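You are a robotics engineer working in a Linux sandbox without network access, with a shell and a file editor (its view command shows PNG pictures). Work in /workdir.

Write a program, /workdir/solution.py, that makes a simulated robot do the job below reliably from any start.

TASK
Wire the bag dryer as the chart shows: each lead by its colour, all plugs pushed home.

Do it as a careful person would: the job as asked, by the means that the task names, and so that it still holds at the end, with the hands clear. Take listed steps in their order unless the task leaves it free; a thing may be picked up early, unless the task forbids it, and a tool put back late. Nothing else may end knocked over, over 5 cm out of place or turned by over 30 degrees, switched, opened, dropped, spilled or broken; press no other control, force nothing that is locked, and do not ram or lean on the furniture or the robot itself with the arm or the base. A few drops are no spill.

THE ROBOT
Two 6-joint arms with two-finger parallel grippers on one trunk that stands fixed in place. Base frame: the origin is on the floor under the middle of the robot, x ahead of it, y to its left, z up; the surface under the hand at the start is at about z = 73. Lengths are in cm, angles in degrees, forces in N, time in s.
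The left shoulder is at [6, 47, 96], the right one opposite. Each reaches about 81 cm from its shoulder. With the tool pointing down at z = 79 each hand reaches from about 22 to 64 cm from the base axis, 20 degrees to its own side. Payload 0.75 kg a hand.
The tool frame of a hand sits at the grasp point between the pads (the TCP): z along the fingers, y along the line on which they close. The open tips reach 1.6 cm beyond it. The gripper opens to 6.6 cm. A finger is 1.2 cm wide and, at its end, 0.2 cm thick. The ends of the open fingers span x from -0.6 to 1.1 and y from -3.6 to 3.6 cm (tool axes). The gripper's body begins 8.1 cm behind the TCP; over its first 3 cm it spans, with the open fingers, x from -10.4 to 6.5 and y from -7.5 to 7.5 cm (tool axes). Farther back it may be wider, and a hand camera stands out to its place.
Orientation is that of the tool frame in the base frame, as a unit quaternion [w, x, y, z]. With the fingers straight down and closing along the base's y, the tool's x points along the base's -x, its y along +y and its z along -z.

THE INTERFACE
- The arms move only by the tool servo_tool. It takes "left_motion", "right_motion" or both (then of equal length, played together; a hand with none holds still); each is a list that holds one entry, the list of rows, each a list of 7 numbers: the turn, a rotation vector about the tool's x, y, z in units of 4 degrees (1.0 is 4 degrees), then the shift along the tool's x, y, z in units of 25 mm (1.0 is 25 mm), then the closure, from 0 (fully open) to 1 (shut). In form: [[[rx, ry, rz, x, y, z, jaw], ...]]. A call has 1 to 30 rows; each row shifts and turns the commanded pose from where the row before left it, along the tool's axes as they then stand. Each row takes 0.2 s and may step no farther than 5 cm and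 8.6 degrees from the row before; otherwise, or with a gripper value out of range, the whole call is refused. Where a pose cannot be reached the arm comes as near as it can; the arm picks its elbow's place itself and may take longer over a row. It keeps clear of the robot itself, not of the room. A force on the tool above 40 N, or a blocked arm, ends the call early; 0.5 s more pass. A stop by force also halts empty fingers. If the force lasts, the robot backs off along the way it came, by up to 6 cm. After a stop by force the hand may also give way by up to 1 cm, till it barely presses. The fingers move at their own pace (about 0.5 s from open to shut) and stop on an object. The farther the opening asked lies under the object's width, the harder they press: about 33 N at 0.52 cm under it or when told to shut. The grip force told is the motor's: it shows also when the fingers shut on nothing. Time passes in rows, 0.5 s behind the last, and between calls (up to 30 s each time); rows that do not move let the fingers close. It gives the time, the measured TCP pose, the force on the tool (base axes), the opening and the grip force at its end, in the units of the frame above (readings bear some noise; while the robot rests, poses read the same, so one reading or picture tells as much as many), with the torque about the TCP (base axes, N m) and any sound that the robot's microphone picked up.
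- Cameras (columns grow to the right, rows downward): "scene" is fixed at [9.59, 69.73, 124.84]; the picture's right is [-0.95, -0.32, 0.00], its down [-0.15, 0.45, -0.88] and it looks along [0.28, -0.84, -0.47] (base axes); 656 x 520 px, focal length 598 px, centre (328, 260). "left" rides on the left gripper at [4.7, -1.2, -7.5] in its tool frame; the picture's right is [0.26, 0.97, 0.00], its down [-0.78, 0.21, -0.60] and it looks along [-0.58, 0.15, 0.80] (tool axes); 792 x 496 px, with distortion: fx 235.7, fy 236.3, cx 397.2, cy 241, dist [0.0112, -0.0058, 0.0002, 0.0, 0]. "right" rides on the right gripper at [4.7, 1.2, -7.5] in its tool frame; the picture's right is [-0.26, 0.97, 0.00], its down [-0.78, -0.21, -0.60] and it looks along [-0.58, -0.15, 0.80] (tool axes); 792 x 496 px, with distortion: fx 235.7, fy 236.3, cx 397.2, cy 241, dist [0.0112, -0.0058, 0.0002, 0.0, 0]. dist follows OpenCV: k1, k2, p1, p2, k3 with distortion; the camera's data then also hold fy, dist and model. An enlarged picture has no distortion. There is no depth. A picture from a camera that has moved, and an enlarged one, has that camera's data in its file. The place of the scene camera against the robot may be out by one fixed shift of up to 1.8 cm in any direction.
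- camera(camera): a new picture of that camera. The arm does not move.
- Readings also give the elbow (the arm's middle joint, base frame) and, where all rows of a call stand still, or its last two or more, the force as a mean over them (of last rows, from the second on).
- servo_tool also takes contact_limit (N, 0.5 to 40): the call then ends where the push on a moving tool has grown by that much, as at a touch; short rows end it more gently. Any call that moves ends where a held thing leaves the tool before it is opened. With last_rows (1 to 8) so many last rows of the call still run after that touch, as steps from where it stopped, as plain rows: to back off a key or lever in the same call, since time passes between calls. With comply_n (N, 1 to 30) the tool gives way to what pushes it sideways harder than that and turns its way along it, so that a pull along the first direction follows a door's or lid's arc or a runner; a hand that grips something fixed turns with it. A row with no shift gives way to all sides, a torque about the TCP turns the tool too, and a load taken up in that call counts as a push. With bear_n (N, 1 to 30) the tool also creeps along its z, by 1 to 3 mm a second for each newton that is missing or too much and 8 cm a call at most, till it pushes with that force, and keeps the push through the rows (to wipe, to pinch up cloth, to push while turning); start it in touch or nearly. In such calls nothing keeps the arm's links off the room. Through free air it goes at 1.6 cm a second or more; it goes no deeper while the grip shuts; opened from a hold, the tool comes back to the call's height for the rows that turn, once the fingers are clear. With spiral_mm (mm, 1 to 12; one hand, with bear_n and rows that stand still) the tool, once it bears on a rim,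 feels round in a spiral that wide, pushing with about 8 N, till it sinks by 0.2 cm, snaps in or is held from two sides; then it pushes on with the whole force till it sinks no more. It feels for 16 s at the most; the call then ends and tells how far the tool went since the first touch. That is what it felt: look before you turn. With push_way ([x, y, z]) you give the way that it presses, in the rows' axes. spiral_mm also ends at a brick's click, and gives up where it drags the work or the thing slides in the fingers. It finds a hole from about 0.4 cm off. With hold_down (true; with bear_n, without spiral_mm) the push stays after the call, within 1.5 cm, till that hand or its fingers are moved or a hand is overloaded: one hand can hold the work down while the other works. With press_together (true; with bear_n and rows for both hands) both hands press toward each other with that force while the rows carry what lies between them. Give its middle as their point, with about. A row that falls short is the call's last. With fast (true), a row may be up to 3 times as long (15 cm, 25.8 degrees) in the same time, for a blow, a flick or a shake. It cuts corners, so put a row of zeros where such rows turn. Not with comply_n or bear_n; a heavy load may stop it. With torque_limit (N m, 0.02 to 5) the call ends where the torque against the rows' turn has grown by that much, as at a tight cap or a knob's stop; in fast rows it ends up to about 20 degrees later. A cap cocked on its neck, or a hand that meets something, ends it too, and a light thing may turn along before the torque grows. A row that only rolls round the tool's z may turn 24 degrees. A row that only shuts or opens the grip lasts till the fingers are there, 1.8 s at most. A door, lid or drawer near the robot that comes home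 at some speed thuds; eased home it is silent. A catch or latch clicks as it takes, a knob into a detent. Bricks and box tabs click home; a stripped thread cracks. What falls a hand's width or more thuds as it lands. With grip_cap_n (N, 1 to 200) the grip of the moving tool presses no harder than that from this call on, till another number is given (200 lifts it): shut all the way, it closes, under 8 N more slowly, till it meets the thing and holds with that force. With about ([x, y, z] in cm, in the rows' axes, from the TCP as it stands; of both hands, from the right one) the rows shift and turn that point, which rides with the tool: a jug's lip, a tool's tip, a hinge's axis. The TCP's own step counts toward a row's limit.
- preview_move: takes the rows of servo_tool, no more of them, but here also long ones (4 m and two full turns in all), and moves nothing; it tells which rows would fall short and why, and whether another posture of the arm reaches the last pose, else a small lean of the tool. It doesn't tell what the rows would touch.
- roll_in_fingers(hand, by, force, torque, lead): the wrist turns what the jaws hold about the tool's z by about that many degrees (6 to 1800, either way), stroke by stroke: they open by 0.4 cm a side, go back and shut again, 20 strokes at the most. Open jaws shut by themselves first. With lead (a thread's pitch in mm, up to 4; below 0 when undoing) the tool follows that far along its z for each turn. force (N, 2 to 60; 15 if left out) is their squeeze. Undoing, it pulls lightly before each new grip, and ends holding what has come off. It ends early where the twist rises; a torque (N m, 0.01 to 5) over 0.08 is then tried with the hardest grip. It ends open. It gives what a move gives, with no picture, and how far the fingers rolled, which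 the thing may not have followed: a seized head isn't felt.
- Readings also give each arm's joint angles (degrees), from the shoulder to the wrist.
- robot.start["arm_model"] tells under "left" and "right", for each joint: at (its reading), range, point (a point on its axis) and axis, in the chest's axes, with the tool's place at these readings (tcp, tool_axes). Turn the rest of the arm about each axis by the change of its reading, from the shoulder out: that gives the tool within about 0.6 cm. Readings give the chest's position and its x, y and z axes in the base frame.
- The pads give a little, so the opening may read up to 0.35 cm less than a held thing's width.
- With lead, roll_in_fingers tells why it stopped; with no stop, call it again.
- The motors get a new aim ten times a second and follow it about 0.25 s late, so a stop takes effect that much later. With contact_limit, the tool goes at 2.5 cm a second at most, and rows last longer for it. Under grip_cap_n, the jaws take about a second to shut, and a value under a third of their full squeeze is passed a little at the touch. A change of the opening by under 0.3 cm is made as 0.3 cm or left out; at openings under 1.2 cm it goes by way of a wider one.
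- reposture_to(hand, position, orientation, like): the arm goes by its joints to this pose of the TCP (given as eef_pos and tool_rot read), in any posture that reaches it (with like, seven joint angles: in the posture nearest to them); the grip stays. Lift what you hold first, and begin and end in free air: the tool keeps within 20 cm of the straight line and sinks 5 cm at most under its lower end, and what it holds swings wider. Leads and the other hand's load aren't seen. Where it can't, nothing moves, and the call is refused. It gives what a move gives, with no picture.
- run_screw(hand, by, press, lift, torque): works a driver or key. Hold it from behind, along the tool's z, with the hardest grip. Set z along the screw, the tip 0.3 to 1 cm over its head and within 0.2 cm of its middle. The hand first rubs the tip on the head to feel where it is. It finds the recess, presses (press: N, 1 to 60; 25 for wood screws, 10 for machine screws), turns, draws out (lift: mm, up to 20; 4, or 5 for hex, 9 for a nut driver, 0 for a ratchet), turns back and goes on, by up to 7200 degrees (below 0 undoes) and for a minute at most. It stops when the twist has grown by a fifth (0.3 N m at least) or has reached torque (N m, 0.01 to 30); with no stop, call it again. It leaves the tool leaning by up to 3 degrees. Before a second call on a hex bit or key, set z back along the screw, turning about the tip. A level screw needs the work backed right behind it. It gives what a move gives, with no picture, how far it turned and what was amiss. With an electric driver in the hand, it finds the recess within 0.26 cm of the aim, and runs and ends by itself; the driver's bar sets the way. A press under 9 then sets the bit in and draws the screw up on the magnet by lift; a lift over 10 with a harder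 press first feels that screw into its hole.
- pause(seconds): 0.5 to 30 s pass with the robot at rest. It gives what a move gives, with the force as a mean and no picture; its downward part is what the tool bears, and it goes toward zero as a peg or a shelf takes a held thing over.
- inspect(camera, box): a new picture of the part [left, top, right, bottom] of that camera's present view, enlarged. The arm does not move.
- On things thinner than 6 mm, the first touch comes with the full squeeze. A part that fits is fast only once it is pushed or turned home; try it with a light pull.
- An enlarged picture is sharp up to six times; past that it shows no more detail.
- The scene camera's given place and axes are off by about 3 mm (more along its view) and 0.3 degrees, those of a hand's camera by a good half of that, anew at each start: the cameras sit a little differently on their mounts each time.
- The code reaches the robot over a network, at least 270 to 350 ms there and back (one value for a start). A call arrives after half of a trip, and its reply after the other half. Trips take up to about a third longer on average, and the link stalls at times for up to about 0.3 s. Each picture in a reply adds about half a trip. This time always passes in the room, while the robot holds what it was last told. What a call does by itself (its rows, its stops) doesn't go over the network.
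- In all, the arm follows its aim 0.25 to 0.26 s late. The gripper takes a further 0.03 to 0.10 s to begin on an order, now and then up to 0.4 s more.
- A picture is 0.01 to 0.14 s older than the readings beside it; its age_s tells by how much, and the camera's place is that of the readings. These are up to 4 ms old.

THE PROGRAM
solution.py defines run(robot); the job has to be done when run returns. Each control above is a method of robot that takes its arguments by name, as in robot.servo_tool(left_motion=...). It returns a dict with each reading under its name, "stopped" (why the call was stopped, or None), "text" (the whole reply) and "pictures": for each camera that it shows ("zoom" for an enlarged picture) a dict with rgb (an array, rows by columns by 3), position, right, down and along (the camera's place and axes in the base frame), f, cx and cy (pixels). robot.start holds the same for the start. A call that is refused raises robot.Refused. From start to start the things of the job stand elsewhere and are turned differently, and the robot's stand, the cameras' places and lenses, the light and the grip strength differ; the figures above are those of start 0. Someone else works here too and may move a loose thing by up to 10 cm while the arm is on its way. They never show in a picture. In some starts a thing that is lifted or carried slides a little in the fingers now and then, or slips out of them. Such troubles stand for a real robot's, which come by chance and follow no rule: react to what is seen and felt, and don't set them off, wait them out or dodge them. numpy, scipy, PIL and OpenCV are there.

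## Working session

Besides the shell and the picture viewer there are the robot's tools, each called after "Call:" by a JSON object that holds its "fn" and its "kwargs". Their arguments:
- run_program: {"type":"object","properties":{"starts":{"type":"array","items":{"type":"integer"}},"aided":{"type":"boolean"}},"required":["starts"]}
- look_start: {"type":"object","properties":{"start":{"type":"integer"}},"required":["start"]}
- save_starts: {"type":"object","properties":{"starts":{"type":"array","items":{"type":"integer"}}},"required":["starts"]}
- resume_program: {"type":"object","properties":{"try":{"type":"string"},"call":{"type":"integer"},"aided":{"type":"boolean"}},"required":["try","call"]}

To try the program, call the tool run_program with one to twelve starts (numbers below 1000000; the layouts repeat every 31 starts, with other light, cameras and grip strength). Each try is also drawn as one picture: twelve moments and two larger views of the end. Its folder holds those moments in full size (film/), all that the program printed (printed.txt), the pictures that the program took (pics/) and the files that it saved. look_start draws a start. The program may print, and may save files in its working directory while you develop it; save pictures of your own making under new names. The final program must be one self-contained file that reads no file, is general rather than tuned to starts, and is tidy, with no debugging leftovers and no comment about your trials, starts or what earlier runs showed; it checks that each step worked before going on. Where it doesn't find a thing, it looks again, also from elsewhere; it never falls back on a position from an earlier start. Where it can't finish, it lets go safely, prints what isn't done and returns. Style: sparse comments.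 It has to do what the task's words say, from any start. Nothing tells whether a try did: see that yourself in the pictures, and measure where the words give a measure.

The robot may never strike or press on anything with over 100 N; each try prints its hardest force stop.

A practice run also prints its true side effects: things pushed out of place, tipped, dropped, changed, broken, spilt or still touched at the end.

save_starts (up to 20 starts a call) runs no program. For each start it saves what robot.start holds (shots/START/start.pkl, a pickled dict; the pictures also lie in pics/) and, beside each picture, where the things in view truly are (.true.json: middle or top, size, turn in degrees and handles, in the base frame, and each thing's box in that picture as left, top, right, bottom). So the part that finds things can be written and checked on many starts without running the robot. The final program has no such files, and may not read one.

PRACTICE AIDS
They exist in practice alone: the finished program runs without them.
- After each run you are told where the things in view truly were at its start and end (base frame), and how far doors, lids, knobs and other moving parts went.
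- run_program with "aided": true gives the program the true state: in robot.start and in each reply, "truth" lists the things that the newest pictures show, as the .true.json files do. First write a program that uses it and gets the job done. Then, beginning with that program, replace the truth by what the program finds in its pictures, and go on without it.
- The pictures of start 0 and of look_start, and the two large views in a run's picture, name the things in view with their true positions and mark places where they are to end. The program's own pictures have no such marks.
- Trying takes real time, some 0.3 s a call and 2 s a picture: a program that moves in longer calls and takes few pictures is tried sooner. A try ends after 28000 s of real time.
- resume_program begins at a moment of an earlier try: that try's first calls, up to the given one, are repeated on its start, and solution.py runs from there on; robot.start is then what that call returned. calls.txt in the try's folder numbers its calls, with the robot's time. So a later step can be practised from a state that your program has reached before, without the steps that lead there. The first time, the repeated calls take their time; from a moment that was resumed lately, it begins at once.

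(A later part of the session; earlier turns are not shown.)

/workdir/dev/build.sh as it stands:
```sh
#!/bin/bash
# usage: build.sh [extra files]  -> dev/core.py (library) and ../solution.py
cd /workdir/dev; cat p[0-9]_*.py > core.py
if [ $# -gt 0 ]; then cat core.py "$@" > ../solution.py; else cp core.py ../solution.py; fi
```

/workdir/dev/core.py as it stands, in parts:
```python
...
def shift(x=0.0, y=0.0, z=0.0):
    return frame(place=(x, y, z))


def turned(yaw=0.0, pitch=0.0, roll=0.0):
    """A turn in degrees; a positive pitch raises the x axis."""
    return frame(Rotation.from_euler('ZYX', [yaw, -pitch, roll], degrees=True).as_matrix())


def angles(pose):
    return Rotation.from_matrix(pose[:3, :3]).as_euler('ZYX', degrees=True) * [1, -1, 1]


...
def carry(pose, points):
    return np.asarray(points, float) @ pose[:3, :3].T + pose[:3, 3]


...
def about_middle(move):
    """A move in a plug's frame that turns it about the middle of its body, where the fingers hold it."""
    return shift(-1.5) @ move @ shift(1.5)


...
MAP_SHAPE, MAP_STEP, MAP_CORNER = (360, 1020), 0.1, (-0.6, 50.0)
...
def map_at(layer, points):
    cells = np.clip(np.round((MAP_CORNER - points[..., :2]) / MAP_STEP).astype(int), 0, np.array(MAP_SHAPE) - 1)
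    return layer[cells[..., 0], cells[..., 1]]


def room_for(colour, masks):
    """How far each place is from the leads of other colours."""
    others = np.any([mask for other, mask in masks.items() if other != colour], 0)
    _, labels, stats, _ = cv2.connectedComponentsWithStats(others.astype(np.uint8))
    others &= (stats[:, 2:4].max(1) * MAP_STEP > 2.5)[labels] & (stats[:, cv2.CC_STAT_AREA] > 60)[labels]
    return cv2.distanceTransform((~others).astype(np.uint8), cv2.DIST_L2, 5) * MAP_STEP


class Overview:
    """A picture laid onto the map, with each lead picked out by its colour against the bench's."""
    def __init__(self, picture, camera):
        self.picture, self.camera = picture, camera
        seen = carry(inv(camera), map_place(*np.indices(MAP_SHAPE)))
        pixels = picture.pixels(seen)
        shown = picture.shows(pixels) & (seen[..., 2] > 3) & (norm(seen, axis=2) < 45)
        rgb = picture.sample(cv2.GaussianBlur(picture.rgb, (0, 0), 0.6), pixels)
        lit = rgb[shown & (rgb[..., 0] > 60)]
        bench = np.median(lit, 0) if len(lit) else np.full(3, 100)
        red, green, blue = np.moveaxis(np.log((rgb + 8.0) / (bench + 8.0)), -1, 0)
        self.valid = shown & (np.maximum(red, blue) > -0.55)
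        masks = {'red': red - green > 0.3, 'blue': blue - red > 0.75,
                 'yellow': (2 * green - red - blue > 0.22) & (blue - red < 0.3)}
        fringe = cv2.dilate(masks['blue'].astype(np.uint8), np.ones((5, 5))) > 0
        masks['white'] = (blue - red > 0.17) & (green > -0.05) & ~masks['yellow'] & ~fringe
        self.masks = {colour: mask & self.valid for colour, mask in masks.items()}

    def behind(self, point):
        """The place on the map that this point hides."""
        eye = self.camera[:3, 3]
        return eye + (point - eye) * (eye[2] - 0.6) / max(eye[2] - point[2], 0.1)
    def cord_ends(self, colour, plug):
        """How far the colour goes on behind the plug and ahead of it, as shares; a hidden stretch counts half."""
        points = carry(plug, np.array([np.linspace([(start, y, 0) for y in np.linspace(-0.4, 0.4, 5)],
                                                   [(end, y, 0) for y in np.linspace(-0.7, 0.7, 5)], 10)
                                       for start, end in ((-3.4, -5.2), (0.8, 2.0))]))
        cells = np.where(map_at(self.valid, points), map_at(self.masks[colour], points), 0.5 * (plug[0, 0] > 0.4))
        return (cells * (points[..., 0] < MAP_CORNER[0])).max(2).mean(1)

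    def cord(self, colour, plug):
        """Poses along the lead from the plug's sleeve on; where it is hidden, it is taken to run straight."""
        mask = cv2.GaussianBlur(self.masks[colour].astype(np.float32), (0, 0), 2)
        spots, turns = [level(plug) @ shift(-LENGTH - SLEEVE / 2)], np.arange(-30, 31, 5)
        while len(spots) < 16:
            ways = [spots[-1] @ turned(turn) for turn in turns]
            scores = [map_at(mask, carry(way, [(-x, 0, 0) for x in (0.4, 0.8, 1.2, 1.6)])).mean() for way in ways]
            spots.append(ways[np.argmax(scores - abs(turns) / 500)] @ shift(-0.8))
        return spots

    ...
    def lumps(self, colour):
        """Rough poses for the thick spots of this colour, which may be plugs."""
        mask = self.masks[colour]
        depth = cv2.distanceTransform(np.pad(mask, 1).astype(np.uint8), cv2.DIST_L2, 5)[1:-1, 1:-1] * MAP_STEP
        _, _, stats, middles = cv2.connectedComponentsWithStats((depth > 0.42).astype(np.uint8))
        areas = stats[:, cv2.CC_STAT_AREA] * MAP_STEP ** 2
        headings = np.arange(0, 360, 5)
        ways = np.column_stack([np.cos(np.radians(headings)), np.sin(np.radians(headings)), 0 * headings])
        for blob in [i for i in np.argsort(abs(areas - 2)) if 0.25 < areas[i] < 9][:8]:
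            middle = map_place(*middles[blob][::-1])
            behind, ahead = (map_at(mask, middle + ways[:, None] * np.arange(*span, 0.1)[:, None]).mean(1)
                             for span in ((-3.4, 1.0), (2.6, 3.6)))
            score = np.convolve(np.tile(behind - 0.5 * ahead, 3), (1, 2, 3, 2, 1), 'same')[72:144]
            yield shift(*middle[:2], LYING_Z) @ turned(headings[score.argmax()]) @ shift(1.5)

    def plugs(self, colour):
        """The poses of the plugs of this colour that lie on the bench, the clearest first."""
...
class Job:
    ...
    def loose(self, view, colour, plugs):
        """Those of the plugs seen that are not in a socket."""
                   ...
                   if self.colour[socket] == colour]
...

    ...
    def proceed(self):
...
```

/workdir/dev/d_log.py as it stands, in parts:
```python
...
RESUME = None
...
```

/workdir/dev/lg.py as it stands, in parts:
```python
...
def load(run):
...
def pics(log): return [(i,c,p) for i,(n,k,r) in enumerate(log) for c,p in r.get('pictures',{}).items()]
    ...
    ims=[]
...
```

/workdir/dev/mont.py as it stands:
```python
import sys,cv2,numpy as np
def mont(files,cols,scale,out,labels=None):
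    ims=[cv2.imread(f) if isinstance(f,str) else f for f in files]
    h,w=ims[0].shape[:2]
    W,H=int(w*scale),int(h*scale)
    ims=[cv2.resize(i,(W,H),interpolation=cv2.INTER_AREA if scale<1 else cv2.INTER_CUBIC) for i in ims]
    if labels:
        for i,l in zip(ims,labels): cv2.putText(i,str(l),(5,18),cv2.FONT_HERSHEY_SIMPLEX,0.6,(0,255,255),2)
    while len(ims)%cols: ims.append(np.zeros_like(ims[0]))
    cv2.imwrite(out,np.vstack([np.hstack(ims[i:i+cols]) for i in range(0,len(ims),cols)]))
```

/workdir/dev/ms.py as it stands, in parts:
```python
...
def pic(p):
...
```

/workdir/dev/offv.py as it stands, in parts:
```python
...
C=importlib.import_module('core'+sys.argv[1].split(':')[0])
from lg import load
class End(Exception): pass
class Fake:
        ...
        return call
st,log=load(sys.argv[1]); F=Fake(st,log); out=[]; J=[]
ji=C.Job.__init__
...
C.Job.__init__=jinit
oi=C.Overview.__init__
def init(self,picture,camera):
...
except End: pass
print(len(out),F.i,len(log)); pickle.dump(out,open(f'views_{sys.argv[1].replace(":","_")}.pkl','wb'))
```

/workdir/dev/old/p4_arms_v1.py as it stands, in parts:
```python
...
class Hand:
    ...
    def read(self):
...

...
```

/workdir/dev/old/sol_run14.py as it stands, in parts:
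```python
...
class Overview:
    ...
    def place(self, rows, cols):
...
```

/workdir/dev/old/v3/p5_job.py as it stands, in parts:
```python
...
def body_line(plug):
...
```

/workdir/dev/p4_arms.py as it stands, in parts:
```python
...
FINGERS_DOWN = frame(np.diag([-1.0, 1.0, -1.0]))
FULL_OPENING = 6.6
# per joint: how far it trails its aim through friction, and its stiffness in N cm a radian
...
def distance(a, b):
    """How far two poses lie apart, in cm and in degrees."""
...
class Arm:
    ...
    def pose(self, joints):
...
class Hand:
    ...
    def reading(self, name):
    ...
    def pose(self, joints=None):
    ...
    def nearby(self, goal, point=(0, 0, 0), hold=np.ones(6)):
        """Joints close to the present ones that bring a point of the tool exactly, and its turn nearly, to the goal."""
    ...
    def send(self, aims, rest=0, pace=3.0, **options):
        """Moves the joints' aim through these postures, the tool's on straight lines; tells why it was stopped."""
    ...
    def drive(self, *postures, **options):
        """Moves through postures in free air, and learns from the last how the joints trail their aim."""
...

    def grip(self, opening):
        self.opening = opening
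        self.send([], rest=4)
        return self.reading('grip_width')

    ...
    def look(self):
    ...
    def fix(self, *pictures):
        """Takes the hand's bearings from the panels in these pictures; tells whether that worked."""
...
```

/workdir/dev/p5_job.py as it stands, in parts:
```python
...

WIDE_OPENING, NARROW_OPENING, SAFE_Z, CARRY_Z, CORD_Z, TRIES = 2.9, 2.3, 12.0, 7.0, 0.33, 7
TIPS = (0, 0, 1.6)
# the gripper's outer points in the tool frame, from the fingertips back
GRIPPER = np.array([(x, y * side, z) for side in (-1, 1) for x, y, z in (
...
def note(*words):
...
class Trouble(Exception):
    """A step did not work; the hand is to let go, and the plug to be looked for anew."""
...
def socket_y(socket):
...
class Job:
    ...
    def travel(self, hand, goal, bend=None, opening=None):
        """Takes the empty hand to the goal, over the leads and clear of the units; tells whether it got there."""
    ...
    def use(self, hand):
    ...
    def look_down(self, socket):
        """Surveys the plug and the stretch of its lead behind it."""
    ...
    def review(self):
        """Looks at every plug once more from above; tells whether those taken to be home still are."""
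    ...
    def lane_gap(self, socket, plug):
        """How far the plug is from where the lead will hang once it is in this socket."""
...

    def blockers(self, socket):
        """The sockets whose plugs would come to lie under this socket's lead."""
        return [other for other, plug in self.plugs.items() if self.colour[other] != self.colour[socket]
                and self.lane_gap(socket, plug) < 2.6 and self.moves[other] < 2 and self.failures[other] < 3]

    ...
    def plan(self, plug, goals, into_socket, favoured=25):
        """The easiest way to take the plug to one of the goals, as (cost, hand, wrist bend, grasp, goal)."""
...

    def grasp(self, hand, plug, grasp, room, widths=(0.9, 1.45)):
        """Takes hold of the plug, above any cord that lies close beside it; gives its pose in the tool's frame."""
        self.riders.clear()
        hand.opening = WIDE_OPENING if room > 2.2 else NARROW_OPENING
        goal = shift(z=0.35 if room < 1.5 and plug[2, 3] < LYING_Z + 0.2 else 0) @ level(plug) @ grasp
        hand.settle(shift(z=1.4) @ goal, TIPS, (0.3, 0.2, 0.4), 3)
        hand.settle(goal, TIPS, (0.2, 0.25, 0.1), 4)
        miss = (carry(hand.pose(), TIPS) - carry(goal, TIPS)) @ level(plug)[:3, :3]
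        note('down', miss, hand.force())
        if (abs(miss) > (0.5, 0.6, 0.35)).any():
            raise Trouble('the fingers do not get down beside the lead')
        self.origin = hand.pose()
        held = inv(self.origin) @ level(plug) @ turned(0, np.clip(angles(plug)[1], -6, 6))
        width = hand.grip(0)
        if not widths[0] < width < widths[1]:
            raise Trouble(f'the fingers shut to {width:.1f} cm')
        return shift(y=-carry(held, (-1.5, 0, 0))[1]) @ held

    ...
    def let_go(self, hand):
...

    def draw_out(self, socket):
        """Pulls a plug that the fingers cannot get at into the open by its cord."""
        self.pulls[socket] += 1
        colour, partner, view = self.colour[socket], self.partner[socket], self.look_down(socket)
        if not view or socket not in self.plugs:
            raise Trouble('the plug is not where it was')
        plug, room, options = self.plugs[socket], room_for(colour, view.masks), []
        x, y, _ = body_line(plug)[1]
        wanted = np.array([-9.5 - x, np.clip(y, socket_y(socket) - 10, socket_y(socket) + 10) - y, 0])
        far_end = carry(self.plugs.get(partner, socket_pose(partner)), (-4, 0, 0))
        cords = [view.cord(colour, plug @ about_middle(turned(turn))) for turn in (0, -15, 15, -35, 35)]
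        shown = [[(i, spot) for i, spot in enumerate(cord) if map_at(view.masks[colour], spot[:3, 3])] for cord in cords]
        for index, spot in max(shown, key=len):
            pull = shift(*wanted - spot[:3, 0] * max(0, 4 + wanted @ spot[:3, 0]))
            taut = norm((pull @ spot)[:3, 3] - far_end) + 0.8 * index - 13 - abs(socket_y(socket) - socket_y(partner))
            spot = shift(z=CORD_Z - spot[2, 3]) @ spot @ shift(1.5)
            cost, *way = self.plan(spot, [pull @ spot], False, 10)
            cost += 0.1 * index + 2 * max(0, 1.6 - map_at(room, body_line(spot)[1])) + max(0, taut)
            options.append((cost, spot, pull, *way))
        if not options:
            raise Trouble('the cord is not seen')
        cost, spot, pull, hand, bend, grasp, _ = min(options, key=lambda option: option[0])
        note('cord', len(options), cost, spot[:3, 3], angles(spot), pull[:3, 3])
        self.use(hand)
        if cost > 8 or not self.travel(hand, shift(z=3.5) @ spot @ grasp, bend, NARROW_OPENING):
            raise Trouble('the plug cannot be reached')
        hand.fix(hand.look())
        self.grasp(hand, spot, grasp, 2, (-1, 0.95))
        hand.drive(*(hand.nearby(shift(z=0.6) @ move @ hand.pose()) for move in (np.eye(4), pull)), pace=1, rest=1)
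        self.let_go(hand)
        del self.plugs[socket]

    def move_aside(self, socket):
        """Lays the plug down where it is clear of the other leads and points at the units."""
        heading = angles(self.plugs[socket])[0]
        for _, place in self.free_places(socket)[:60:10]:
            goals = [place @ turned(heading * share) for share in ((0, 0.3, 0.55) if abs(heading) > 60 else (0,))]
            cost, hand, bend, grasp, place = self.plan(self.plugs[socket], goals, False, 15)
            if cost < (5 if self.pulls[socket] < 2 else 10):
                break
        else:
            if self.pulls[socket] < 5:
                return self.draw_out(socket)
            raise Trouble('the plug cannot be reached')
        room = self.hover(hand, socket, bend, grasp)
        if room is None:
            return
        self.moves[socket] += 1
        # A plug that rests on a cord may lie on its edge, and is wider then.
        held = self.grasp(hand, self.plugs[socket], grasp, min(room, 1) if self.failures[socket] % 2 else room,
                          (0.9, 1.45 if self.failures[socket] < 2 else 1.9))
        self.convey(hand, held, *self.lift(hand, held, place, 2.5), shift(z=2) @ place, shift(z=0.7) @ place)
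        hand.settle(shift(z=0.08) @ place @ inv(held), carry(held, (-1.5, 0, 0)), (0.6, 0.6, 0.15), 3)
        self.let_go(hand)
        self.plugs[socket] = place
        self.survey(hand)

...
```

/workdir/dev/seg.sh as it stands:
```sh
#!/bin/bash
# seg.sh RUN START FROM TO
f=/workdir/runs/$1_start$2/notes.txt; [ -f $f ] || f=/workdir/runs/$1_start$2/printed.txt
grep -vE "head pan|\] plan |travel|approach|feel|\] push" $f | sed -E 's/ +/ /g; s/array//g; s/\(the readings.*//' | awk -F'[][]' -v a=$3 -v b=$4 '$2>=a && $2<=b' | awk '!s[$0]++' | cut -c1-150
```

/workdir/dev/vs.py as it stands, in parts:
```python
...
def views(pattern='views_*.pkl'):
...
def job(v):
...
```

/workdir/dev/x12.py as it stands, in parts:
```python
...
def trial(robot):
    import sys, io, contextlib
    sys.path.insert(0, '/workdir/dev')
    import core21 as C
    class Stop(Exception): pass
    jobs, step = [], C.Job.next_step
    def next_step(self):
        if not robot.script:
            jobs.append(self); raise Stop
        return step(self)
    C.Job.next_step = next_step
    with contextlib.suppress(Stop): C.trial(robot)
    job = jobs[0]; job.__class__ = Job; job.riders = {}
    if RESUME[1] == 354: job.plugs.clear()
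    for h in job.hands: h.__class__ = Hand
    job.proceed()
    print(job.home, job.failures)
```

View /workdir/dev/m1.png

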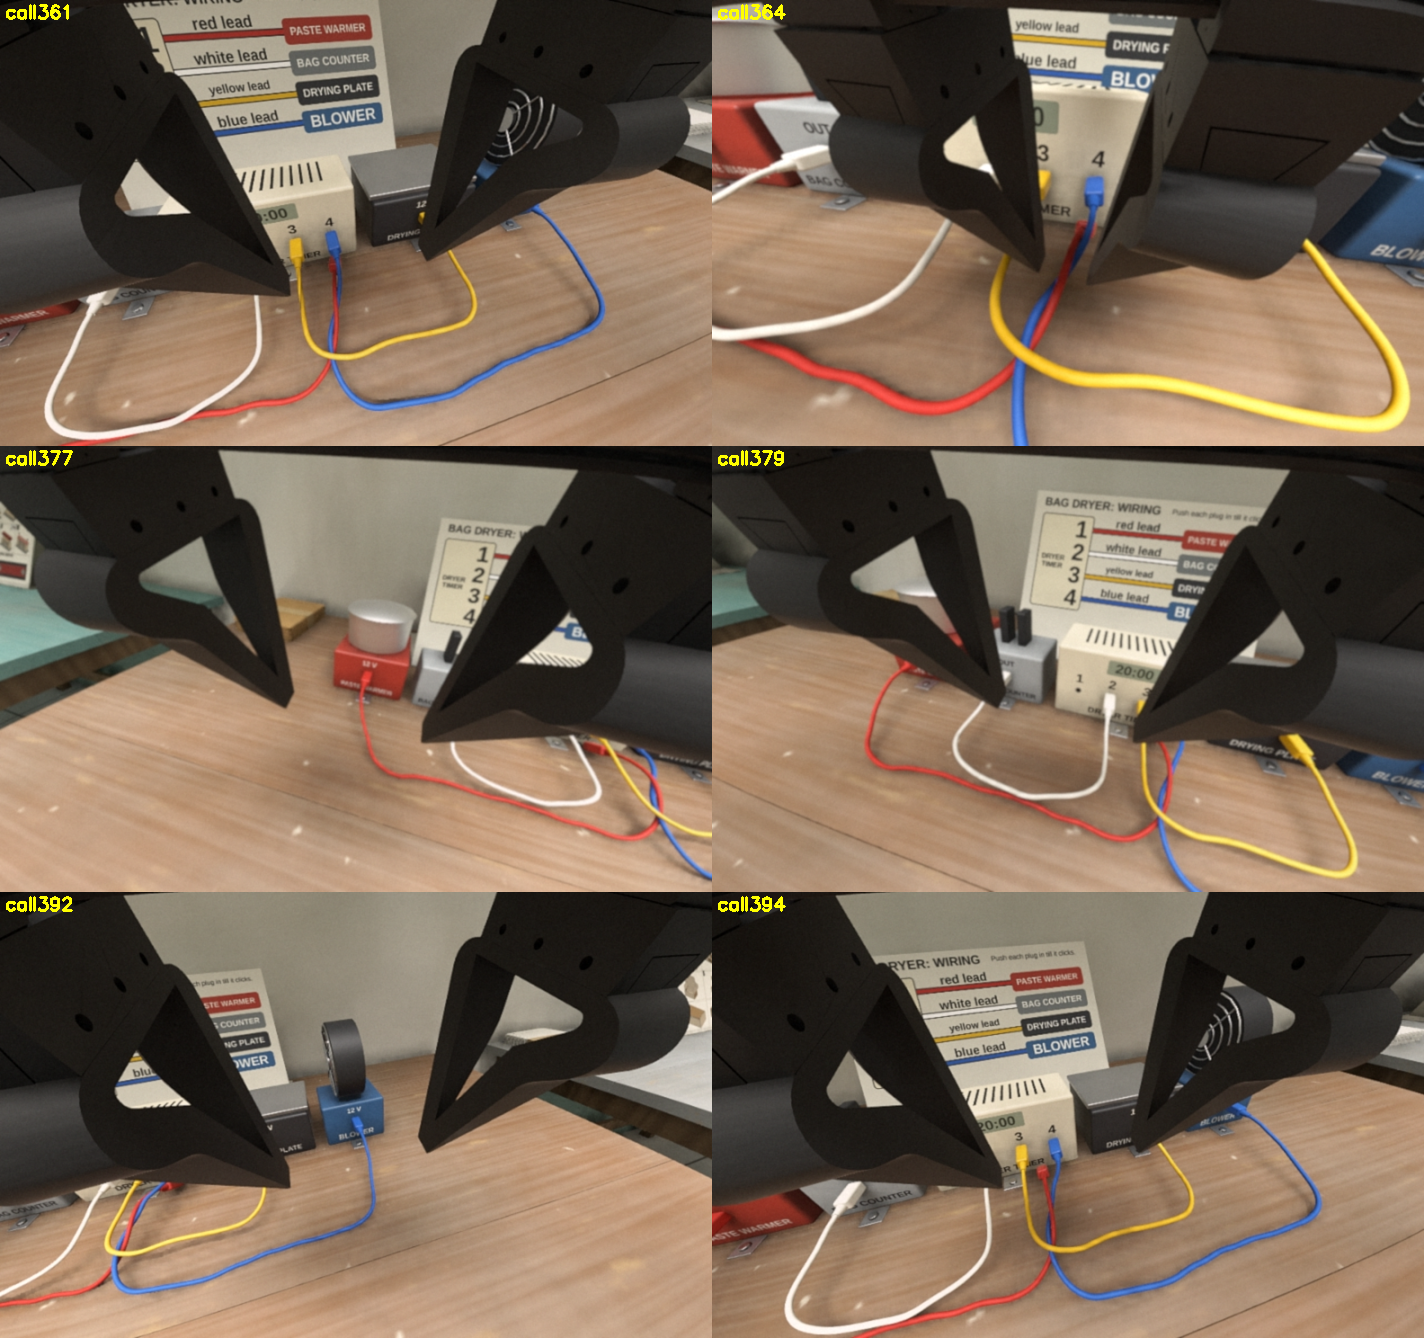

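```bash
cd /workdir/dev; cp core.py core22.py; python3 - <<'E'
s=open('p3_plugs.py').read()
def rep(a,b,n=1):
    global s
    assert s.count(a)==n,(a,s.count(a)); s=s.replace(a,b)
rep('''        self.masks = {colour: mask & self.valid for colour, mask in masks.items()}
''','''        self.masks = {colour: mask & self.valid for colour, mask in masks.items()}

    def shows(self, colour, points):
        return map_at(self.masks[colour], points) & (points[..., 0] < MAP_CORNER[0])
''')
rep('''        cells = np.where(map_at(self.valid, points), map_at(self.masks[colour], points), 0.5 * (plug[0, 0] > 0.4))
        return (cells * (points[..., 0] < MAP_CORNER[0])).max(2).mean(1)
''','''        hidden = ~map_at(self.valid, points) & (points[..., 0] < MAP_CORNER[0]) & (plug[0, 0] > 0.4)
        return (self.shows(colour, points) + 0.5 * hidden).max(2).mean(1)
''')
rep('''(map_at(mask, middle + ways[:, None] * np.arange(*span, 0.1)[:, None]).mean(1)''','''(self.shows(colour, middle + ways[:, None] * np.arange(*span, 0.1)[:, None]).mean(1)''')
rep("def cord(self, colour, plug):","def cord(self, colour, plug, count=16):")
rep("while len(spots) < 16:","while len(spots) < count:")
open('p3_plugs.py','w').write(s)
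E
./build.sh d_log.py x12.py; cat > offr.py <<'E'
# views of a resumed run: rebuild the old state, then replay the live part with the core it ran with
import sys,pickle,inspect,numpy as np,cv2,importlib,io,contextlib
from lg import load
import core21 as A
C=importlib.import_module('core'+sys.argv[1].split(':')[0]); C.note=lambda *w:0
cut=int(sys.argv[2])
exec(open('offv.py').read().split('from lg import load')[1].split('st,log=load')[0])
st,log=load(sys.argv[1]); F=Fake(st,log); out=[]; J=[]
class Stop(Exception): pass
step=A.Job.next_step
def ns(self):
    if F.i>=cut: J.append(self); raise Stop
    return step(self)
A.Job.next_step=ns
with contextlib.suppress(Stop): A.trial(F)
j=J[0]; j.__class__=C.Job; j.riders={}
if cut==354: j.plugs.clear()
for h in j.hands: h.__class__=C.Hand
exec('oi=C.Overview'+open('offv.py').read().split('oi=C.Overview')[1].split('try:')[0])
with contextlib.suppress(End): j.proceed()
print(len(out),F.i,len(log)); pickle.dump(out,open(f'views_{sys.argv[1].replace(":","_")}.pkl','wb'))
E
python3 offr.py 22:7869 354 | tail -1; cat > t56.py <<'E'
from vs import *
for v in list(views('views_21_7869.pkl'))[-16:]+list(views('views_22_7869.pkl')):
    o=Overview(pic(v['shot']),v['camera']); j=job(v)
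    print(v['run'],v['call'],v['side'],[(l[:2,3],round(angles(l)[0]),o.cord_ends('red',l)) for l in j.loose(o,'red',o.lumps('red'))],[p[:2,3] for p in j.loose(o,'red',o.plugs('red'))])
E
python3 t56.py | sed 's/array//g'
```

```text
17 404 404
21_7869 304 left [(([-0.3 , -5.58]), 30, ([1., 0.]))] []
21_7869 306 left [] []
21_7869 317 left [(([-0.24, -5.79]), 25, ([1., 0.]))] []
21_7869 319 left [(([ 0.22, -5.98]), 5, ([1., 0.]))] []
21_7869 325 left [] []
21_7869 327 left [(([-0.43, -5.86]), 10, ([1., 0.]))] [([-1.19, -6.31])]
21_7869 329 left [] []
21_7869 354 left [(([-0.24, -5.71]), 25, ([1., 0.]))] []
21_7869 357 right [] []
21_7869 362 left [(([-0.7 , -5.87]), 10, ([1., 0.]))] []
21_7869 364 left [] []
21_7869 366 left [] []
21_7869 368 left [] []
21_7869 370 left [] []
21_7869 372 left [(([-0.2 , -5.69]), 30, ([0.9, 0. ]))] []
21_7869 374 left [] []
22_7869 356 left [] []
22_7869 358 left [(([-0.51, -5.88]), 10, ([1., 0.]))] [([-1.21, -6.3 ])]
22_7869 361 right [] []
22_7869 377 left [] []
22_7869 379 left [] []
22_7869 381 left [] []
22_7869 383 left [] []
22_7869 385 left [] []
22_7869 387 left [] []
22_7869 389 left [(([-0.25, -4.86]), 30, ([1., 0.]))] []
22_7869 392 right [(([-1.15, -1.26]), 80, ([0., 0.]))] []
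22_7869 394 right [(([-0.14, -3.86]), 0, ([1., 0.]))] []
22_7869 396 right [] []
22_7869 398 right [(([-0.19, -3.84]), -5, ([1., 0.]))] []
22_7869 400 right [(([ 0.03, -3.61]), -20, ([0.85, 0.  ]))] []
22_7869 402 right [(([-0.77, -4.44]), -55, ([0.4 , 0.05]))] []
22_7869 404 right [(([ 0.09, -3.32]), -15, ([1., 0.]))] []
```

```bash
cd /workdir/dev; python3 - <<'E'
s=open('p5_job.py').read()
def rep(a,b,n=1):
    global s
    assert s.count(a)==n,(a,s.count(a)); s=s.replace(a,b)
a=s.index('    def draw_out('); b=s.index('    def move_aside(')
s=s[:a]+'''    def draw_out(self, socket):
        """Pulls a plug that the fingers cannot get at into the open by its cord, which slips if it is held fast."""
        self.pulls[socket] += 1
        colour, view = self.colour[socket], self.look_down(socket)
        if not view or socket not in self.plugs:
            raise Trouble('the plug is not where it was')
        plug, room, options = self.plugs.pop(socket), room_for(colour, view.masks), []
        x, y, _ = body_line(plug)[1]
        wanted = np.array([-9.5 - x, np.clip(y, socket_y(socket) - 10, socket_y(socket) + 10) - y, 0])
        cords = [view.cord(colour, plug @ about_middle(turned(turn)), 26) for turn in (0, -15, 15, -35, 35)]
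        for spot in max(([spot for spot in cord if view.shows(colour, spot[:3, 3])] for cord in cords), key=len):
            gap = map_at(room, carry(spot, [(x, 0, 0) for x in (-1, 0, 1)])).min()
            if gap > 1.2:
                pull = shift(*wanted - spot[:3, 0] * max(0, 4 + wanted @ spot[:3, 0]))
                spot = shift(z=CORD_Z - spot[2, 3]) @ spot @ shift(1.5)
                cost, *way = self.plan(spot, [pull @ spot], False, 10)
                options.append((cost + 0.1 * distance(spot, plug)[0] + 2 * max(0, 2.2 - gap), spot, pull, *way))
        if not options:
            raise Trouble('the cord lies free nowhere near the plug')
        cost, spot, pull, hand, bend, grasp, _ = min(options, key=lambda option: option[0])
        note('cord', len(options), cost, spot[:3, 3], angles(spot), pull[:3, 3])
        self.use(hand)
        if cost > 9 or not self.travel(hand, shift(z=3.5) @ spot @ grasp, bend, NARROW_OPENING):
            raise Trouble('the plug cannot be reached')
        hand.fix(hand.look())
        self.grasp(hand, spot, grasp, 2, (-1, 0.95), CORD_GRIP)
        hand.drive(*(hand.nearby(shift(z=0.6) @ move @ hand.pose()) for move in (np.eye(4), pull)), pace=1, rest=1)
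        note('pulled', hand.reading('grip_width'), hand.reading('grasp_force'), hand.pose()[:3, 3])
        self.let_go(hand)

'''+s[b:]
rep("widths=(0.9, 1.45)):","widths=(0.9, 1.45), force=FULL_GRIP):")
rep("width = hand.grip(0)","width = hand.grip(0, force)")
rep("12.0, 7.0, 0.33, 7\n","12.0, 7.0, 0.33, 7\nCORD_GRIP = 3\n")
open('p5_job.py','w').write(s)
s=open('p4_arms.py').read()
rep("FULL_OPENING = 6.6","FULL_OPENING, FULL_GRIP = 6.6, 200")
rep('''    def grip(self, opening):
        self.opening = opening
        self.send([], rest=4)
''','''    def grip(self, opening, force=FULL_GRIP):
        self.opening = opening
        self.send([], rest=4, grip_cap_n=force)
''')
open('p4_arms.py','w').write(s)
E
./build.sh d_log.py x12.py
```

```text
(no output)
```

Call:
{"fn": "resume_program", "kwargs": {"try": "021_start7869", "call": 354, "aided": true}}

```text
start 7869: the program ran to its end; ended at 787 s after 121 calls; force stops 4, the hardest at 50 N; side effects: none; picture: runs/024_start7869/film.png
truly, at the start (base frame, cm): red lead middle [30.0, 19.1, 73.3]; red plug middle [43.1, 8.5, 73.7], turned -74.0 degrees; red plug middle [38.8, 34.3, 73.6], turned -80.0 degrees; white lead middle [32.7, 22.4, 73.3]; white plug middle [40.6, 14.1, 73.6], turned -93.0 degrees; white plug middle [41.6, 29.6, 73.6], turned -94.0 degrees; yellow lead middle [37.5, -11.9, 73.3]; yellow plug middle [45.8, -4.3, 73.6], turned -91.0 degrees; yellow plug middle [45.6, -19.8, 73.6], turned -91.0 degrees; blue lead middle [28.9, -7.1, 73.4]; blue plug middle [42.7, 3.5, 73.6], turned -105.0 degrees; blue plug middle [36.8, -22.6, 73.6], turned -103.0 degrees
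truly, at the end (base frame, cm): red lead middle [41.1, 19.1, 74.5]; red plug middle [51.6, 11.0, 77.2], turned -90.0 degrees; red plug middle [51.6, 33.5, 77.2], turned -90.0 degrees; white lead middle [43.5, 15.1, 75.1]; white plug middle [51.8, 7.0, 77.2], turned -90.0 degrees; white plug middle [51.8, 20.8, 77.2], turned -90.0 degrees; yellow lead middle [43.0, -1.1, 75.1]; yellow plug middle [48.4, 6.5, 73.6], turned -72.0 degrees; yellow plug middle [51.5, -12.4, 77.2], turned -92.0 degrees; blue lead middle [43.6, -7.3, 75.1]; blue plug middle [51.5, -0.9, 77.2], turned -92.0 degrees; blue plug middle [51.5, -25.9, 77.2], turned -92.0 degrees; wiring chart middle [76.0, 5.5, 86.3], turned -88.0 degrees
('021_start7869', 354)
blue plug for blower: injected slip
white plug for bag counter: injected slip
yellow plug for 3: injected slip
red plug for 1: the plug is not where it was
--- live ---
red plug for 1: the plug is not where it was
red plug for 1: the fingers do not get down beside the lead
{'2', 'paste warmer', '4', 'blower', '3', 'bag counter', '1', 'drying plate'} Counter({'1': 3, 'blower': 1, 'bag counter': 1, '3': 1})
```

```bash
cd /workdir/dev; ./seg.sh 024 7869 354 600 | grep -v free
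```

```text
[358] seen red 1 ('1', ([-1.19, -6.41, 0.27]), 1)
[358] === next find_riders 1
[358] riders 1 set()
[358] === next connect 1
[361] cord 6 3.96 [-12.96 -2.11 0.33] [-73.68 -0. 0. ] [-6.81 2.44 0. ]
[369] down [ 0.48 -0.17 0.18] [ 0.09 -0.7 0. ]
[371] pulled 0.28 14.9 [-20.46 1.34 2.13]
[376] seen red 1 ('1', ([-5.75, -2.97, 0.42]), 27)
[376] === next find_riders 1
[376] riders 1 set()
[376] === next connect 1
[380] measure [-5.97 -2.97 0.39] [ 6.38 -7.54 4.03] 0.87
[384] measure [-6.13 -3.02 0.46] [ 7. -9.34 5.26] 1.0
[384] room 0.64
[389] down [ 0.06 -0.07 0.04] [-0.75 -4.09 3.8 ]
[392] !! stopped in row 2 (right hand): the arm was blocked; the commanded pose is now the measured one ['stopped in row 2 (right hand): the arm was b
[397] seen red 1 ('1', ([-9.32, -0.9 , 0.32]), 19)
[397] === next find_riders 1
[397] riders 1 set()
[397] === next connect 1
[401] measure [-9.4 -1.11 0.48] [17.24 -0.06 6.25] 0.63
[401] room 0.0
[405] measure [-9.31 -1.11 0.41] [16.85 1.69 5.4 ] 0.6
[405] room 0.1
[408] down [0.05 0.07 0.05] [-1.86 3.22 3.1 ]
[412] !! stopped in row 2 (left hand): the arm was blocked; the commanded pose is now the measured one ['stopped in row 2 (left hand): the arm was blo
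[415] !! stopped in row 3 (left hand): the force on the tool passed its limit at 40 N 
[416] !! stopped in row 3 (left hand): the force on the tool passed its limit at 50 N 
[417] !! stopped in row 4 (left hand): the force on the tool passed its limit at 50 N 
[418] !! stopped (left hand): the force on the tool passed its limit at 49 N 
[419] !! None ['heard: pop']
[419] === next find_riders 1
[419] riders 1 set()
[419] === next connect 1
[423] measure [-4.38 7.81 0.49] [ 1.42 -0.03 -0.06] 0
[423] !! plug for 1 the plug is not where it was
[428] seen red 1 ('1', ([-4.91, 0.45, 0.4 ]), 2)
[428] === next connect 1
[431] measure [-5. 0.36 0.47] [ 0.29 -5.99 -0.29] 1.0
[431] room 0.7
[435] measure [-4.99 0.35 0.48] [ 0.39 -6.65 -0.3 ] 1.0
[435] room 0.64
[440] down [ 0.26 -0.31 0.46] [ 0.09 -1.2 13.2 ]
[440] !! plug for 1 the fingers do not get down beside the lead
[445] seen red 1 ('1', ([-4.93, -0.24, 0.47]), -1)
[445] === next find_riders 1
[445] riders 1 set()
[445] === next connect 1
[448] measure [-4.94 -0.35 0.46] [-4.22 -6.55 -0.64] 1.0
[448] room 0.94
[453] down [ 0.04 -0.16 0.12] [ 1.87 -2.92 3.5 ]
[457] measure [-2.4 6.47 3.68] [ 1.39 0.18 -0.27] 0.95
[462] touch [ 0.06 -0.03 0.05]
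[469] !! None ['heard: snap']
[475] measure [0.04 5.98 3.96] [-0.18 0.05 0.08] 0.94
[475] RESULT 1 True -0.04
```

```bash
cd /workdir/dev; python3 - <<'E'
from lg import *
st,log=load('24:7869')
for c in list(range(369,374))+list(range(389,396))+list(range(407,423)):
    n,k,r=log[c-1]
    s='left' if 'left_motion' in k else 'right'
    if 'left_eef_pos' in r: print(c,n,s,len(k.get(s+'_motion',[[]])[0]),(np.array(r[s+'_eef_pos'])-(53,5,73.15)).round(1),r[s+'_force'],r[s+'_grip_width'],r[s+'_grasp_force'],r['t'],(r['stopped'] or '')[:50])
print([(i+1,c) for i,c,p in pics(log) if 374<i<456])
E
python3 lg.py 24:7869 "383,397,400,404,422,428" 2 0.9
```

```text
369 servo_tool left 1 [-13.8  -1.4   1.6] [0.1, -0.7, 0.0] 2.3 0.0 613.0 
370 servo_tool left 1 [-14.1  -1.6   1.6] [-1.5, 1.3, 2.2] 0.28 14.6 615.3 
371 servo_tool left 11 [-20.8   0.9   2. ] [2.0, -4.3, -1.8] 0.28 14.9 618.5 
372 servo_tool left 1 [-20.9   0.8   2. ] [2.2, -2.2, -1.2] 2.48 0.1 619.9 
373 servo_tool left 5 [-20.9   1.2   5.9] [1.8, -2.8, -2.5] 2.48 0.0 621.8 
389 servo_tool right 1 [-7.5 -4.8  2.2] [-0.7, -4.1, 3.8] 2.26 0.1 649.3 
390 servo_tool right 1 [-7.5 -4.9  2.1] [-0.7, -2.2, 2.6] 1.18 33.1 650.6 
391 servo_tool right 16 [-12.   -2.8   2.9] [7.6, -6.4, 4.0] 1.18 33.0 654.6 
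392 servo_tool right 2 [-11.4  -2.6   2.1] [2.7, 5.0, 1.5] 1.18 33.1 656.4 stopped in row 2 (right hand): the arm was blocked
393 servo_tool right 1 [-11.3  -2.9   1.9] [3.2, 4.6, 0.6] 2.4 0.1 657.6 
394 servo_tool right 6 [-13.6  -2.4   5.1] [1.9, 5.2, -2.3] 2.48 0.1 659.7 
395 servo_tool right 3 [-13.7  -2.7  11.6] [-0.1, -0.2, -1.3] 2.48 0.1 661.2 
407 servo_tool left 1 [-11.4  -2.4   3.7] [1.5, -2.6, 0.1] 2.24 0.0 683.1 
408 servo_tool left 1 [-11.4  -2.4   2.3] [-1.9, 3.2, 3.1] 2.26 0.4 684.2 
409 servo_tool left 1 [-11.3  -2.5   2.3] [-0.5, -0.2, 1.8] 1.2 32.8 685.5 
410 servo_tool left 17 [-8.1  3.9  4.1] [5.5, -14.6, 1.8] 1.2 33.4 689.8 
411 servo_tool left 2 [-7.9  4.2  3.3] [9.0, -27.4, 6.9] 1.2 32.7 691.1 
412 servo_tool left 2 [-8.3  3.4  3.3] [1.0, -4.2, 1.1] 1.2 32.8 692.6 stopped in row 2 (left hand): the arm was blocked;
413 servo_tool left 1 [-8.   3.7  3.3] [1.3, -3.6, 1.1] 2.48 0.1 693.9 
414 servo_tool left 6 [-8.7  3.8  6.8] [8.1, -12.2, -5.7] 2.6 3.8 695.9 
415 servo_tool left 3 [-8.8  3.4  8.9] [9.3, -9.7, -10.9] 3.02 6.1 698.1 stopped in row 3 (left hand): the force on the too
416 servo_tool left 9 [-9.5  5.2  8.4] [9.0, -9.0, -8.0] 6.6 0.7 700.3 stopped in row 3 (left hand): the force on the too
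417 servo_tool left 6 [-9.3  4.9  9.1] [7.2, -5.9, -8.1] 6.6 0.4 702.7 stopped in row 4 (left hand): the force on the too
418 reposture_to right 0 [-23.8 -39.3  25.2] [0.8, -0.4, -0.7] 6.56 0.1 704.1 stopped (left hand): the force on the tool passed 
419 servo_tool left 4 [-10.9   5.7   4.1] [-0.7, 1.0, 0.6] 6.58 0.1 705.9 
420 servo_tool left 4 [-11.1   6.2  11. ] [0.3, -0.5, -2.3] 6.58 0.1 707.7 
421 servo_tool left 8 [-7.5  6.9  5.2] [1.2, -1.4, 1.1] 2.88 0.0 710.2 
[(376, 'left'), (379, 'right'), (380, 'zoom'), (383, 'right'), (384, 'zoom'), (397, 'right'), (400, 'left'), (401, 'zoom'), (404, 'left'), (405, 'zoom'), (422, 'left'), (423, 'zoom'), (428, 'left'), (430, 'left'), (431, 'zoom'), (434, 'left'), (435, 'zoom'), (445, 'left'), (447, 'left'), (448, 'zoom'), (456, 'left')]
```

View /workdir/dev/m1.png

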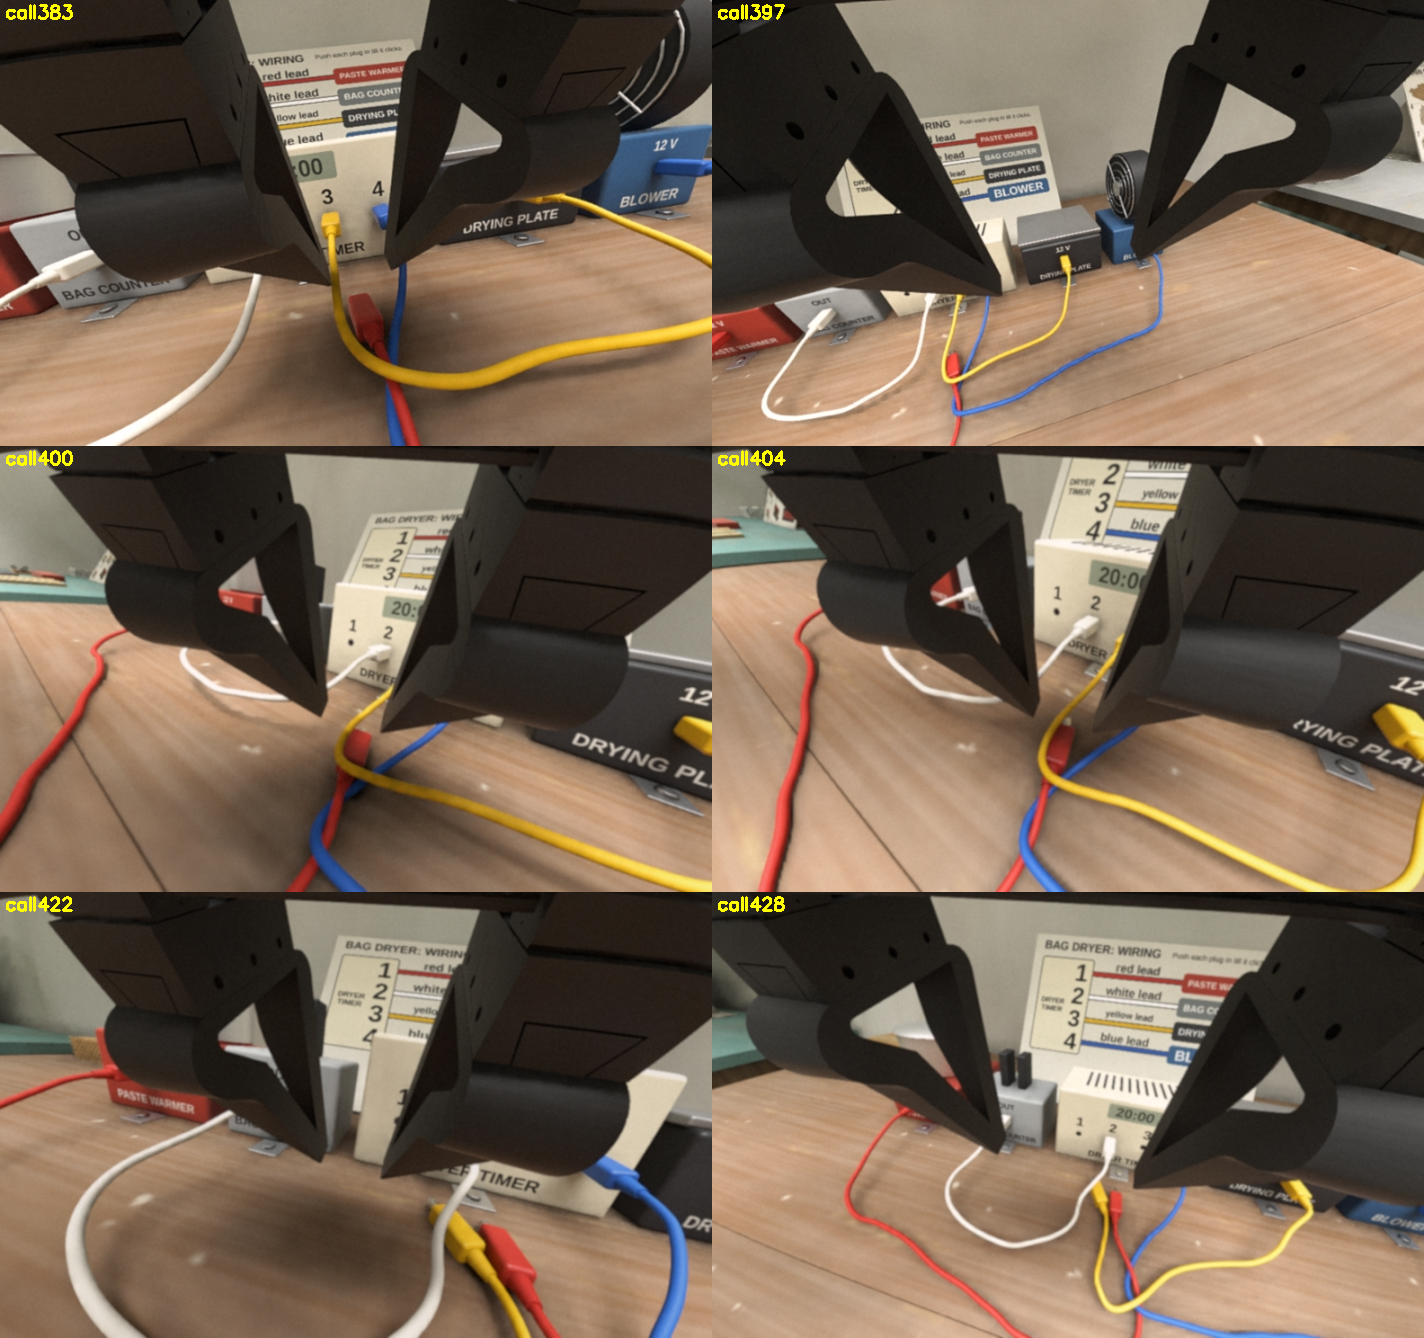

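```bash
cd /workdir/dev; python3 - <<'E'
s=open('p5_job.py').read()
def rep(a,b,n=1):
    global s
    assert s.count(a)==n,(a,s.count(a)); s=s.replace(a,b)
a=s.index('    def draw_out('); b=s.index('    def move_aside(')
s=s[:a]+'''    def draw_out(self, socket):
        """Takes the cord where it lies free, and pulls the plug, which the fingers cannot get at, to that place."""
        self.pulls[socket] += 1
        colour, view = self.colour[socket], self.look_down(socket)
        if not view or socket not in self.plugs:
            raise Trouble('the plug is not where it was')
        plug, room, options = self.plugs.pop(socket), room_for(colour, view.masks), []
        cords = [view.cord(colour, plug @ about_middle(turned(turn)), 26) for turn in (0, -15, 15, -35, 35)]
        for spot in max(([spot for spot in cord if view.shows(colour, spot[:3, 3])] for cord in cords), key=len):
            gap = map_at(room, carry(spot, [(x, 0, 0) for x in (-1, 0, 1)])).min()
            if gap > 1.2:
                way, far = -spot[:3, 0] - (0.5, 0, 0), distance(spot, plug)[0]
                pull = shift(*way / norm(way) * np.clip(far, 5, 15))
                spot = shift(z=CORD_Z - spot[2, 3]) @ spot @ shift(1.5)
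                cost, *how = self.plan(spot, [pull @ spot], False, 10)
                cost += 0.1 * far + 2 * max(0, 2.2 - gap) + 0.3 * max(0, spot[0, 3] + 6) + 3 * self.overhung(spot, colour)
                options.append((cost, spot, pull, *how))
        if not options:
            raise Trouble('the cord lies free nowhere near the plug')
        cost, spot, pull, hand, bend, grasp, _ = min(options, key=lambda option: option[0])
        note('cord', len(options), cost, spot[:3, 3], angles(spot), pull[:3, 3])
        self.use(hand)
        if cost > 11 or not self.travel(hand, shift(z=3.5) @ spot @ grasp, bend, NARROW_OPENING):
            raise Trouble('the plug cannot be reached')
        hand.fix(hand.look())
        self.grasp(hand, spot, grasp, 2, (-1, 0.95))
        lifted = shift(z=1.2) @ hand.pose()
        hand.drive(hand.nearby(lifted), hand.nearby(pull @ lifted), pace=1, rest=1, contact_limit=22)
        note('pulled', hand.reading('grip_width'), hand.reading('grasp_force'), hand.pose()[:3, 3])
        self.let_go(hand)

'''+s[b:]
rep("widths=(0.9, 1.45), force=FULL_GRIP):","widths=(0.9, 1.45)):")
rep("width = hand.grip(0, force)","width = hand.grip(0)")
rep("CORD_GRIP = 3\n","")
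rep('''    def blockers(self, socket):''','''    def overhung(self, plug, colour):
        """Whether another lead hangs down from its socket over this place."""
        return plug[0, 3] > -11 and any(self.lane_gap(other, plug) < 1.8 for other in self.filled
                                        if self.colour[other] != colour)

    def blockers(self, socket):''')
rep('''        if room is None:
            return
        self.moves[socket] += 1
''','''        if room is None:
            return
        if room < 1.2 and self.overhung(self.plugs[socket], self.colour[socket]) and self.pulls[socket] < 3:
            return self.draw_out(socket)
        self.moves[socket] += 1
''')
open('p5_job.py','w').write(s)
s=open('p4_arms.py').read()
rep("FULL_OPENING, FULL_GRIP = 6.6, 200","FULL_OPENING = 6.6")
rep("def grip(self, opening, force=FULL_GRIP):","def grip(self, opening):")
rep(", grip_cap_n=force)",")")
open('p4_arms.py','w').write(s)
s=open('x12.py').read()
rep("    job.proceed()\n","    job.proceed()\n    if RESUME[1] == 354 and not job.review(): job.proceed()\n")
open('x12.py','w').write(s)
E
./build.sh d_log.py x12.py
```

```text
(no output)
```

Call:
{"fn": "resume_program", "kwargs": {"try": "021_start7869", "call": 354, "aided": true}}

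```text
start 7869: the program ran to its end; ended at 707 s after 74 calls; force stops 0; side effects: none; picture: runs/025_start7869/film.png
truly, at the start (base frame, cm): red lead middle [30.0, 19.1, 73.3]; red plug middle [43.1, 8.5, 73.7], turned -74.0 degrees; red plug middle [38.8, 34.3, 73.6], turned -80.0 degrees; white lead middle [32.7, 22.4, 73.3]; white plug middle [40.6, 14.1, 73.6], turned -93.0 degrees; white plug middle [41.6, 29.6, 73.6], turned -94.0 degrees; yellow lead middle [37.5, -11.9, 73.3]; yellow plug middle [45.8, -4.3, 73.6], turned -91.0 degrees; yellow plug middle [45.6, -19.8, 73.6], turned -91.0 degrees; blue lead middle [28.9, -7.1, 73.4]; blue plug middle [42.7, 3.5, 73.6], turned -105.0 degrees; blue plug middle [36.8, -22.6, 73.6], turned -103.0 degrees
truly, at the end (base frame, cm): red lead middle [39.8, 22.7, 74.6]; red plug middle [51.6, 11.0, 77.2], turned -90.0 degrees; red plug middle [51.6, 33.5, 77.2], turned -90.0 degrees; white lead middle [43.4, 13.9, 75.5]; white plug middle [51.8, 7.0, 77.2], turned -90.0 degrees; white plug middle [51.8, 20.8, 77.2], turned -90.0 degrees; yellow lead middle [43.4, -4.8, 75.9]; yellow plug middle [51.6, 3.0, 77.2], turned -90.0 degrees; yellow plug middle [51.6, -12.5, 77.2], turned -90.0 degrees; blue lead middle [40.5, -13.1, 74.5]; blue plug middle [51.5, -0.9, 77.2], turned -93.0 degrees; blue plug middle [51.5, -26.0, 77.2], turned -91.0 degrees; wiring chart middle [76.0, 5.5, 86.3], turned -88.0 degrees
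('021_start7869', 354)
blue plug for blower: injected slip
white plug for bag counter: injected slip
yellow plug for 3: injected slip
red plug for 1: the plug is not where it was
--- live ---
{'3', 'paste warmer', 'blower', '1', 'bag counter', '4', '2', 'drying plate'} Counter({'blower': 1, 'bag counter': 1, '3': 1, '1': 1})
```

Call:
{"fn": "resume_program", "kwargs": {"try": "021_start7869", "call": 220, "aided": true}}

```text
start 7869: the program ran to its end; ended at 649 s after 168 calls; force stops 0; side effects: none; picture: runs/026_start7869/film.png
truly, at the start (base frame, cm): red lead middle [30.0, 19.1, 73.3]; red plug middle [43.1, 8.5, 73.7], turned -74.0 degrees; red plug middle [38.8, 34.3, 73.6], turned -80.0 degrees; white lead middle [32.7, 22.4, 73.3]; white plug middle [40.6, 14.1, 73.6], turned -93.0 degrees; white plug middle [41.6, 29.6, 73.6], turned -94.0 degrees; yellow lead middle [37.5, -11.9, 73.3]; yellow plug middle [45.8, -4.3, 73.6], turned -91.0 degrees; yellow plug middle [45.6, -19.8, 73.6], turned -91.0 degrees; blue lead middle [28.9, -7.1, 73.4]; blue plug middle [42.7, 3.5, 73.6], turned -105.0 degrees; blue plug middle [36.8, -22.6, 73.6], turned -103.0 degrees
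truly, at the end (base frame, cm): red lead middle [40.3, 21.4, 74.5]; red plug middle [51.5, 10.9, 77.1], turned -89.0 degrees; red plug middle [51.6, 33.5, 77.2], turned -90.0 degrees; white lead middle [43.3, 13.9, 75.9]; white plug middle [51.8, 7.0, 77.2], turned -90.0 degrees; white plug middle [51.8, 20.8, 77.2], turned -90.0 degrees; yellow lead middle [43.4, -4.8, 76.0]; yellow plug middle [51.6, 3.0, 77.2], turned -90.0 degrees; yellow plug middle [51.6, -12.5, 77.2], turned -89.0 degrees; blue lead middle [40.3, -13.4, 74.6]; blue plug middle [51.6, -1.0, 77.2], turned -90.0 degrees; blue plug middle [51.5, -26.0, 77.2], turned -90.0 degrees; wiring chart middle [76.0, 5.5, 86.3], turned -88.0 degrees
('021_start7869', 220)
blue plug for blower: injected slip
white plug for bag counter: injected slip
yellow plug for 3: injected slip
--- live ---
{'paste warmer', '4', 'blower', '1', '3', 'bag counter', 'drying plate', '2'} Counter({'blower': 1, 'bag counter': 1, '3': 1})
```

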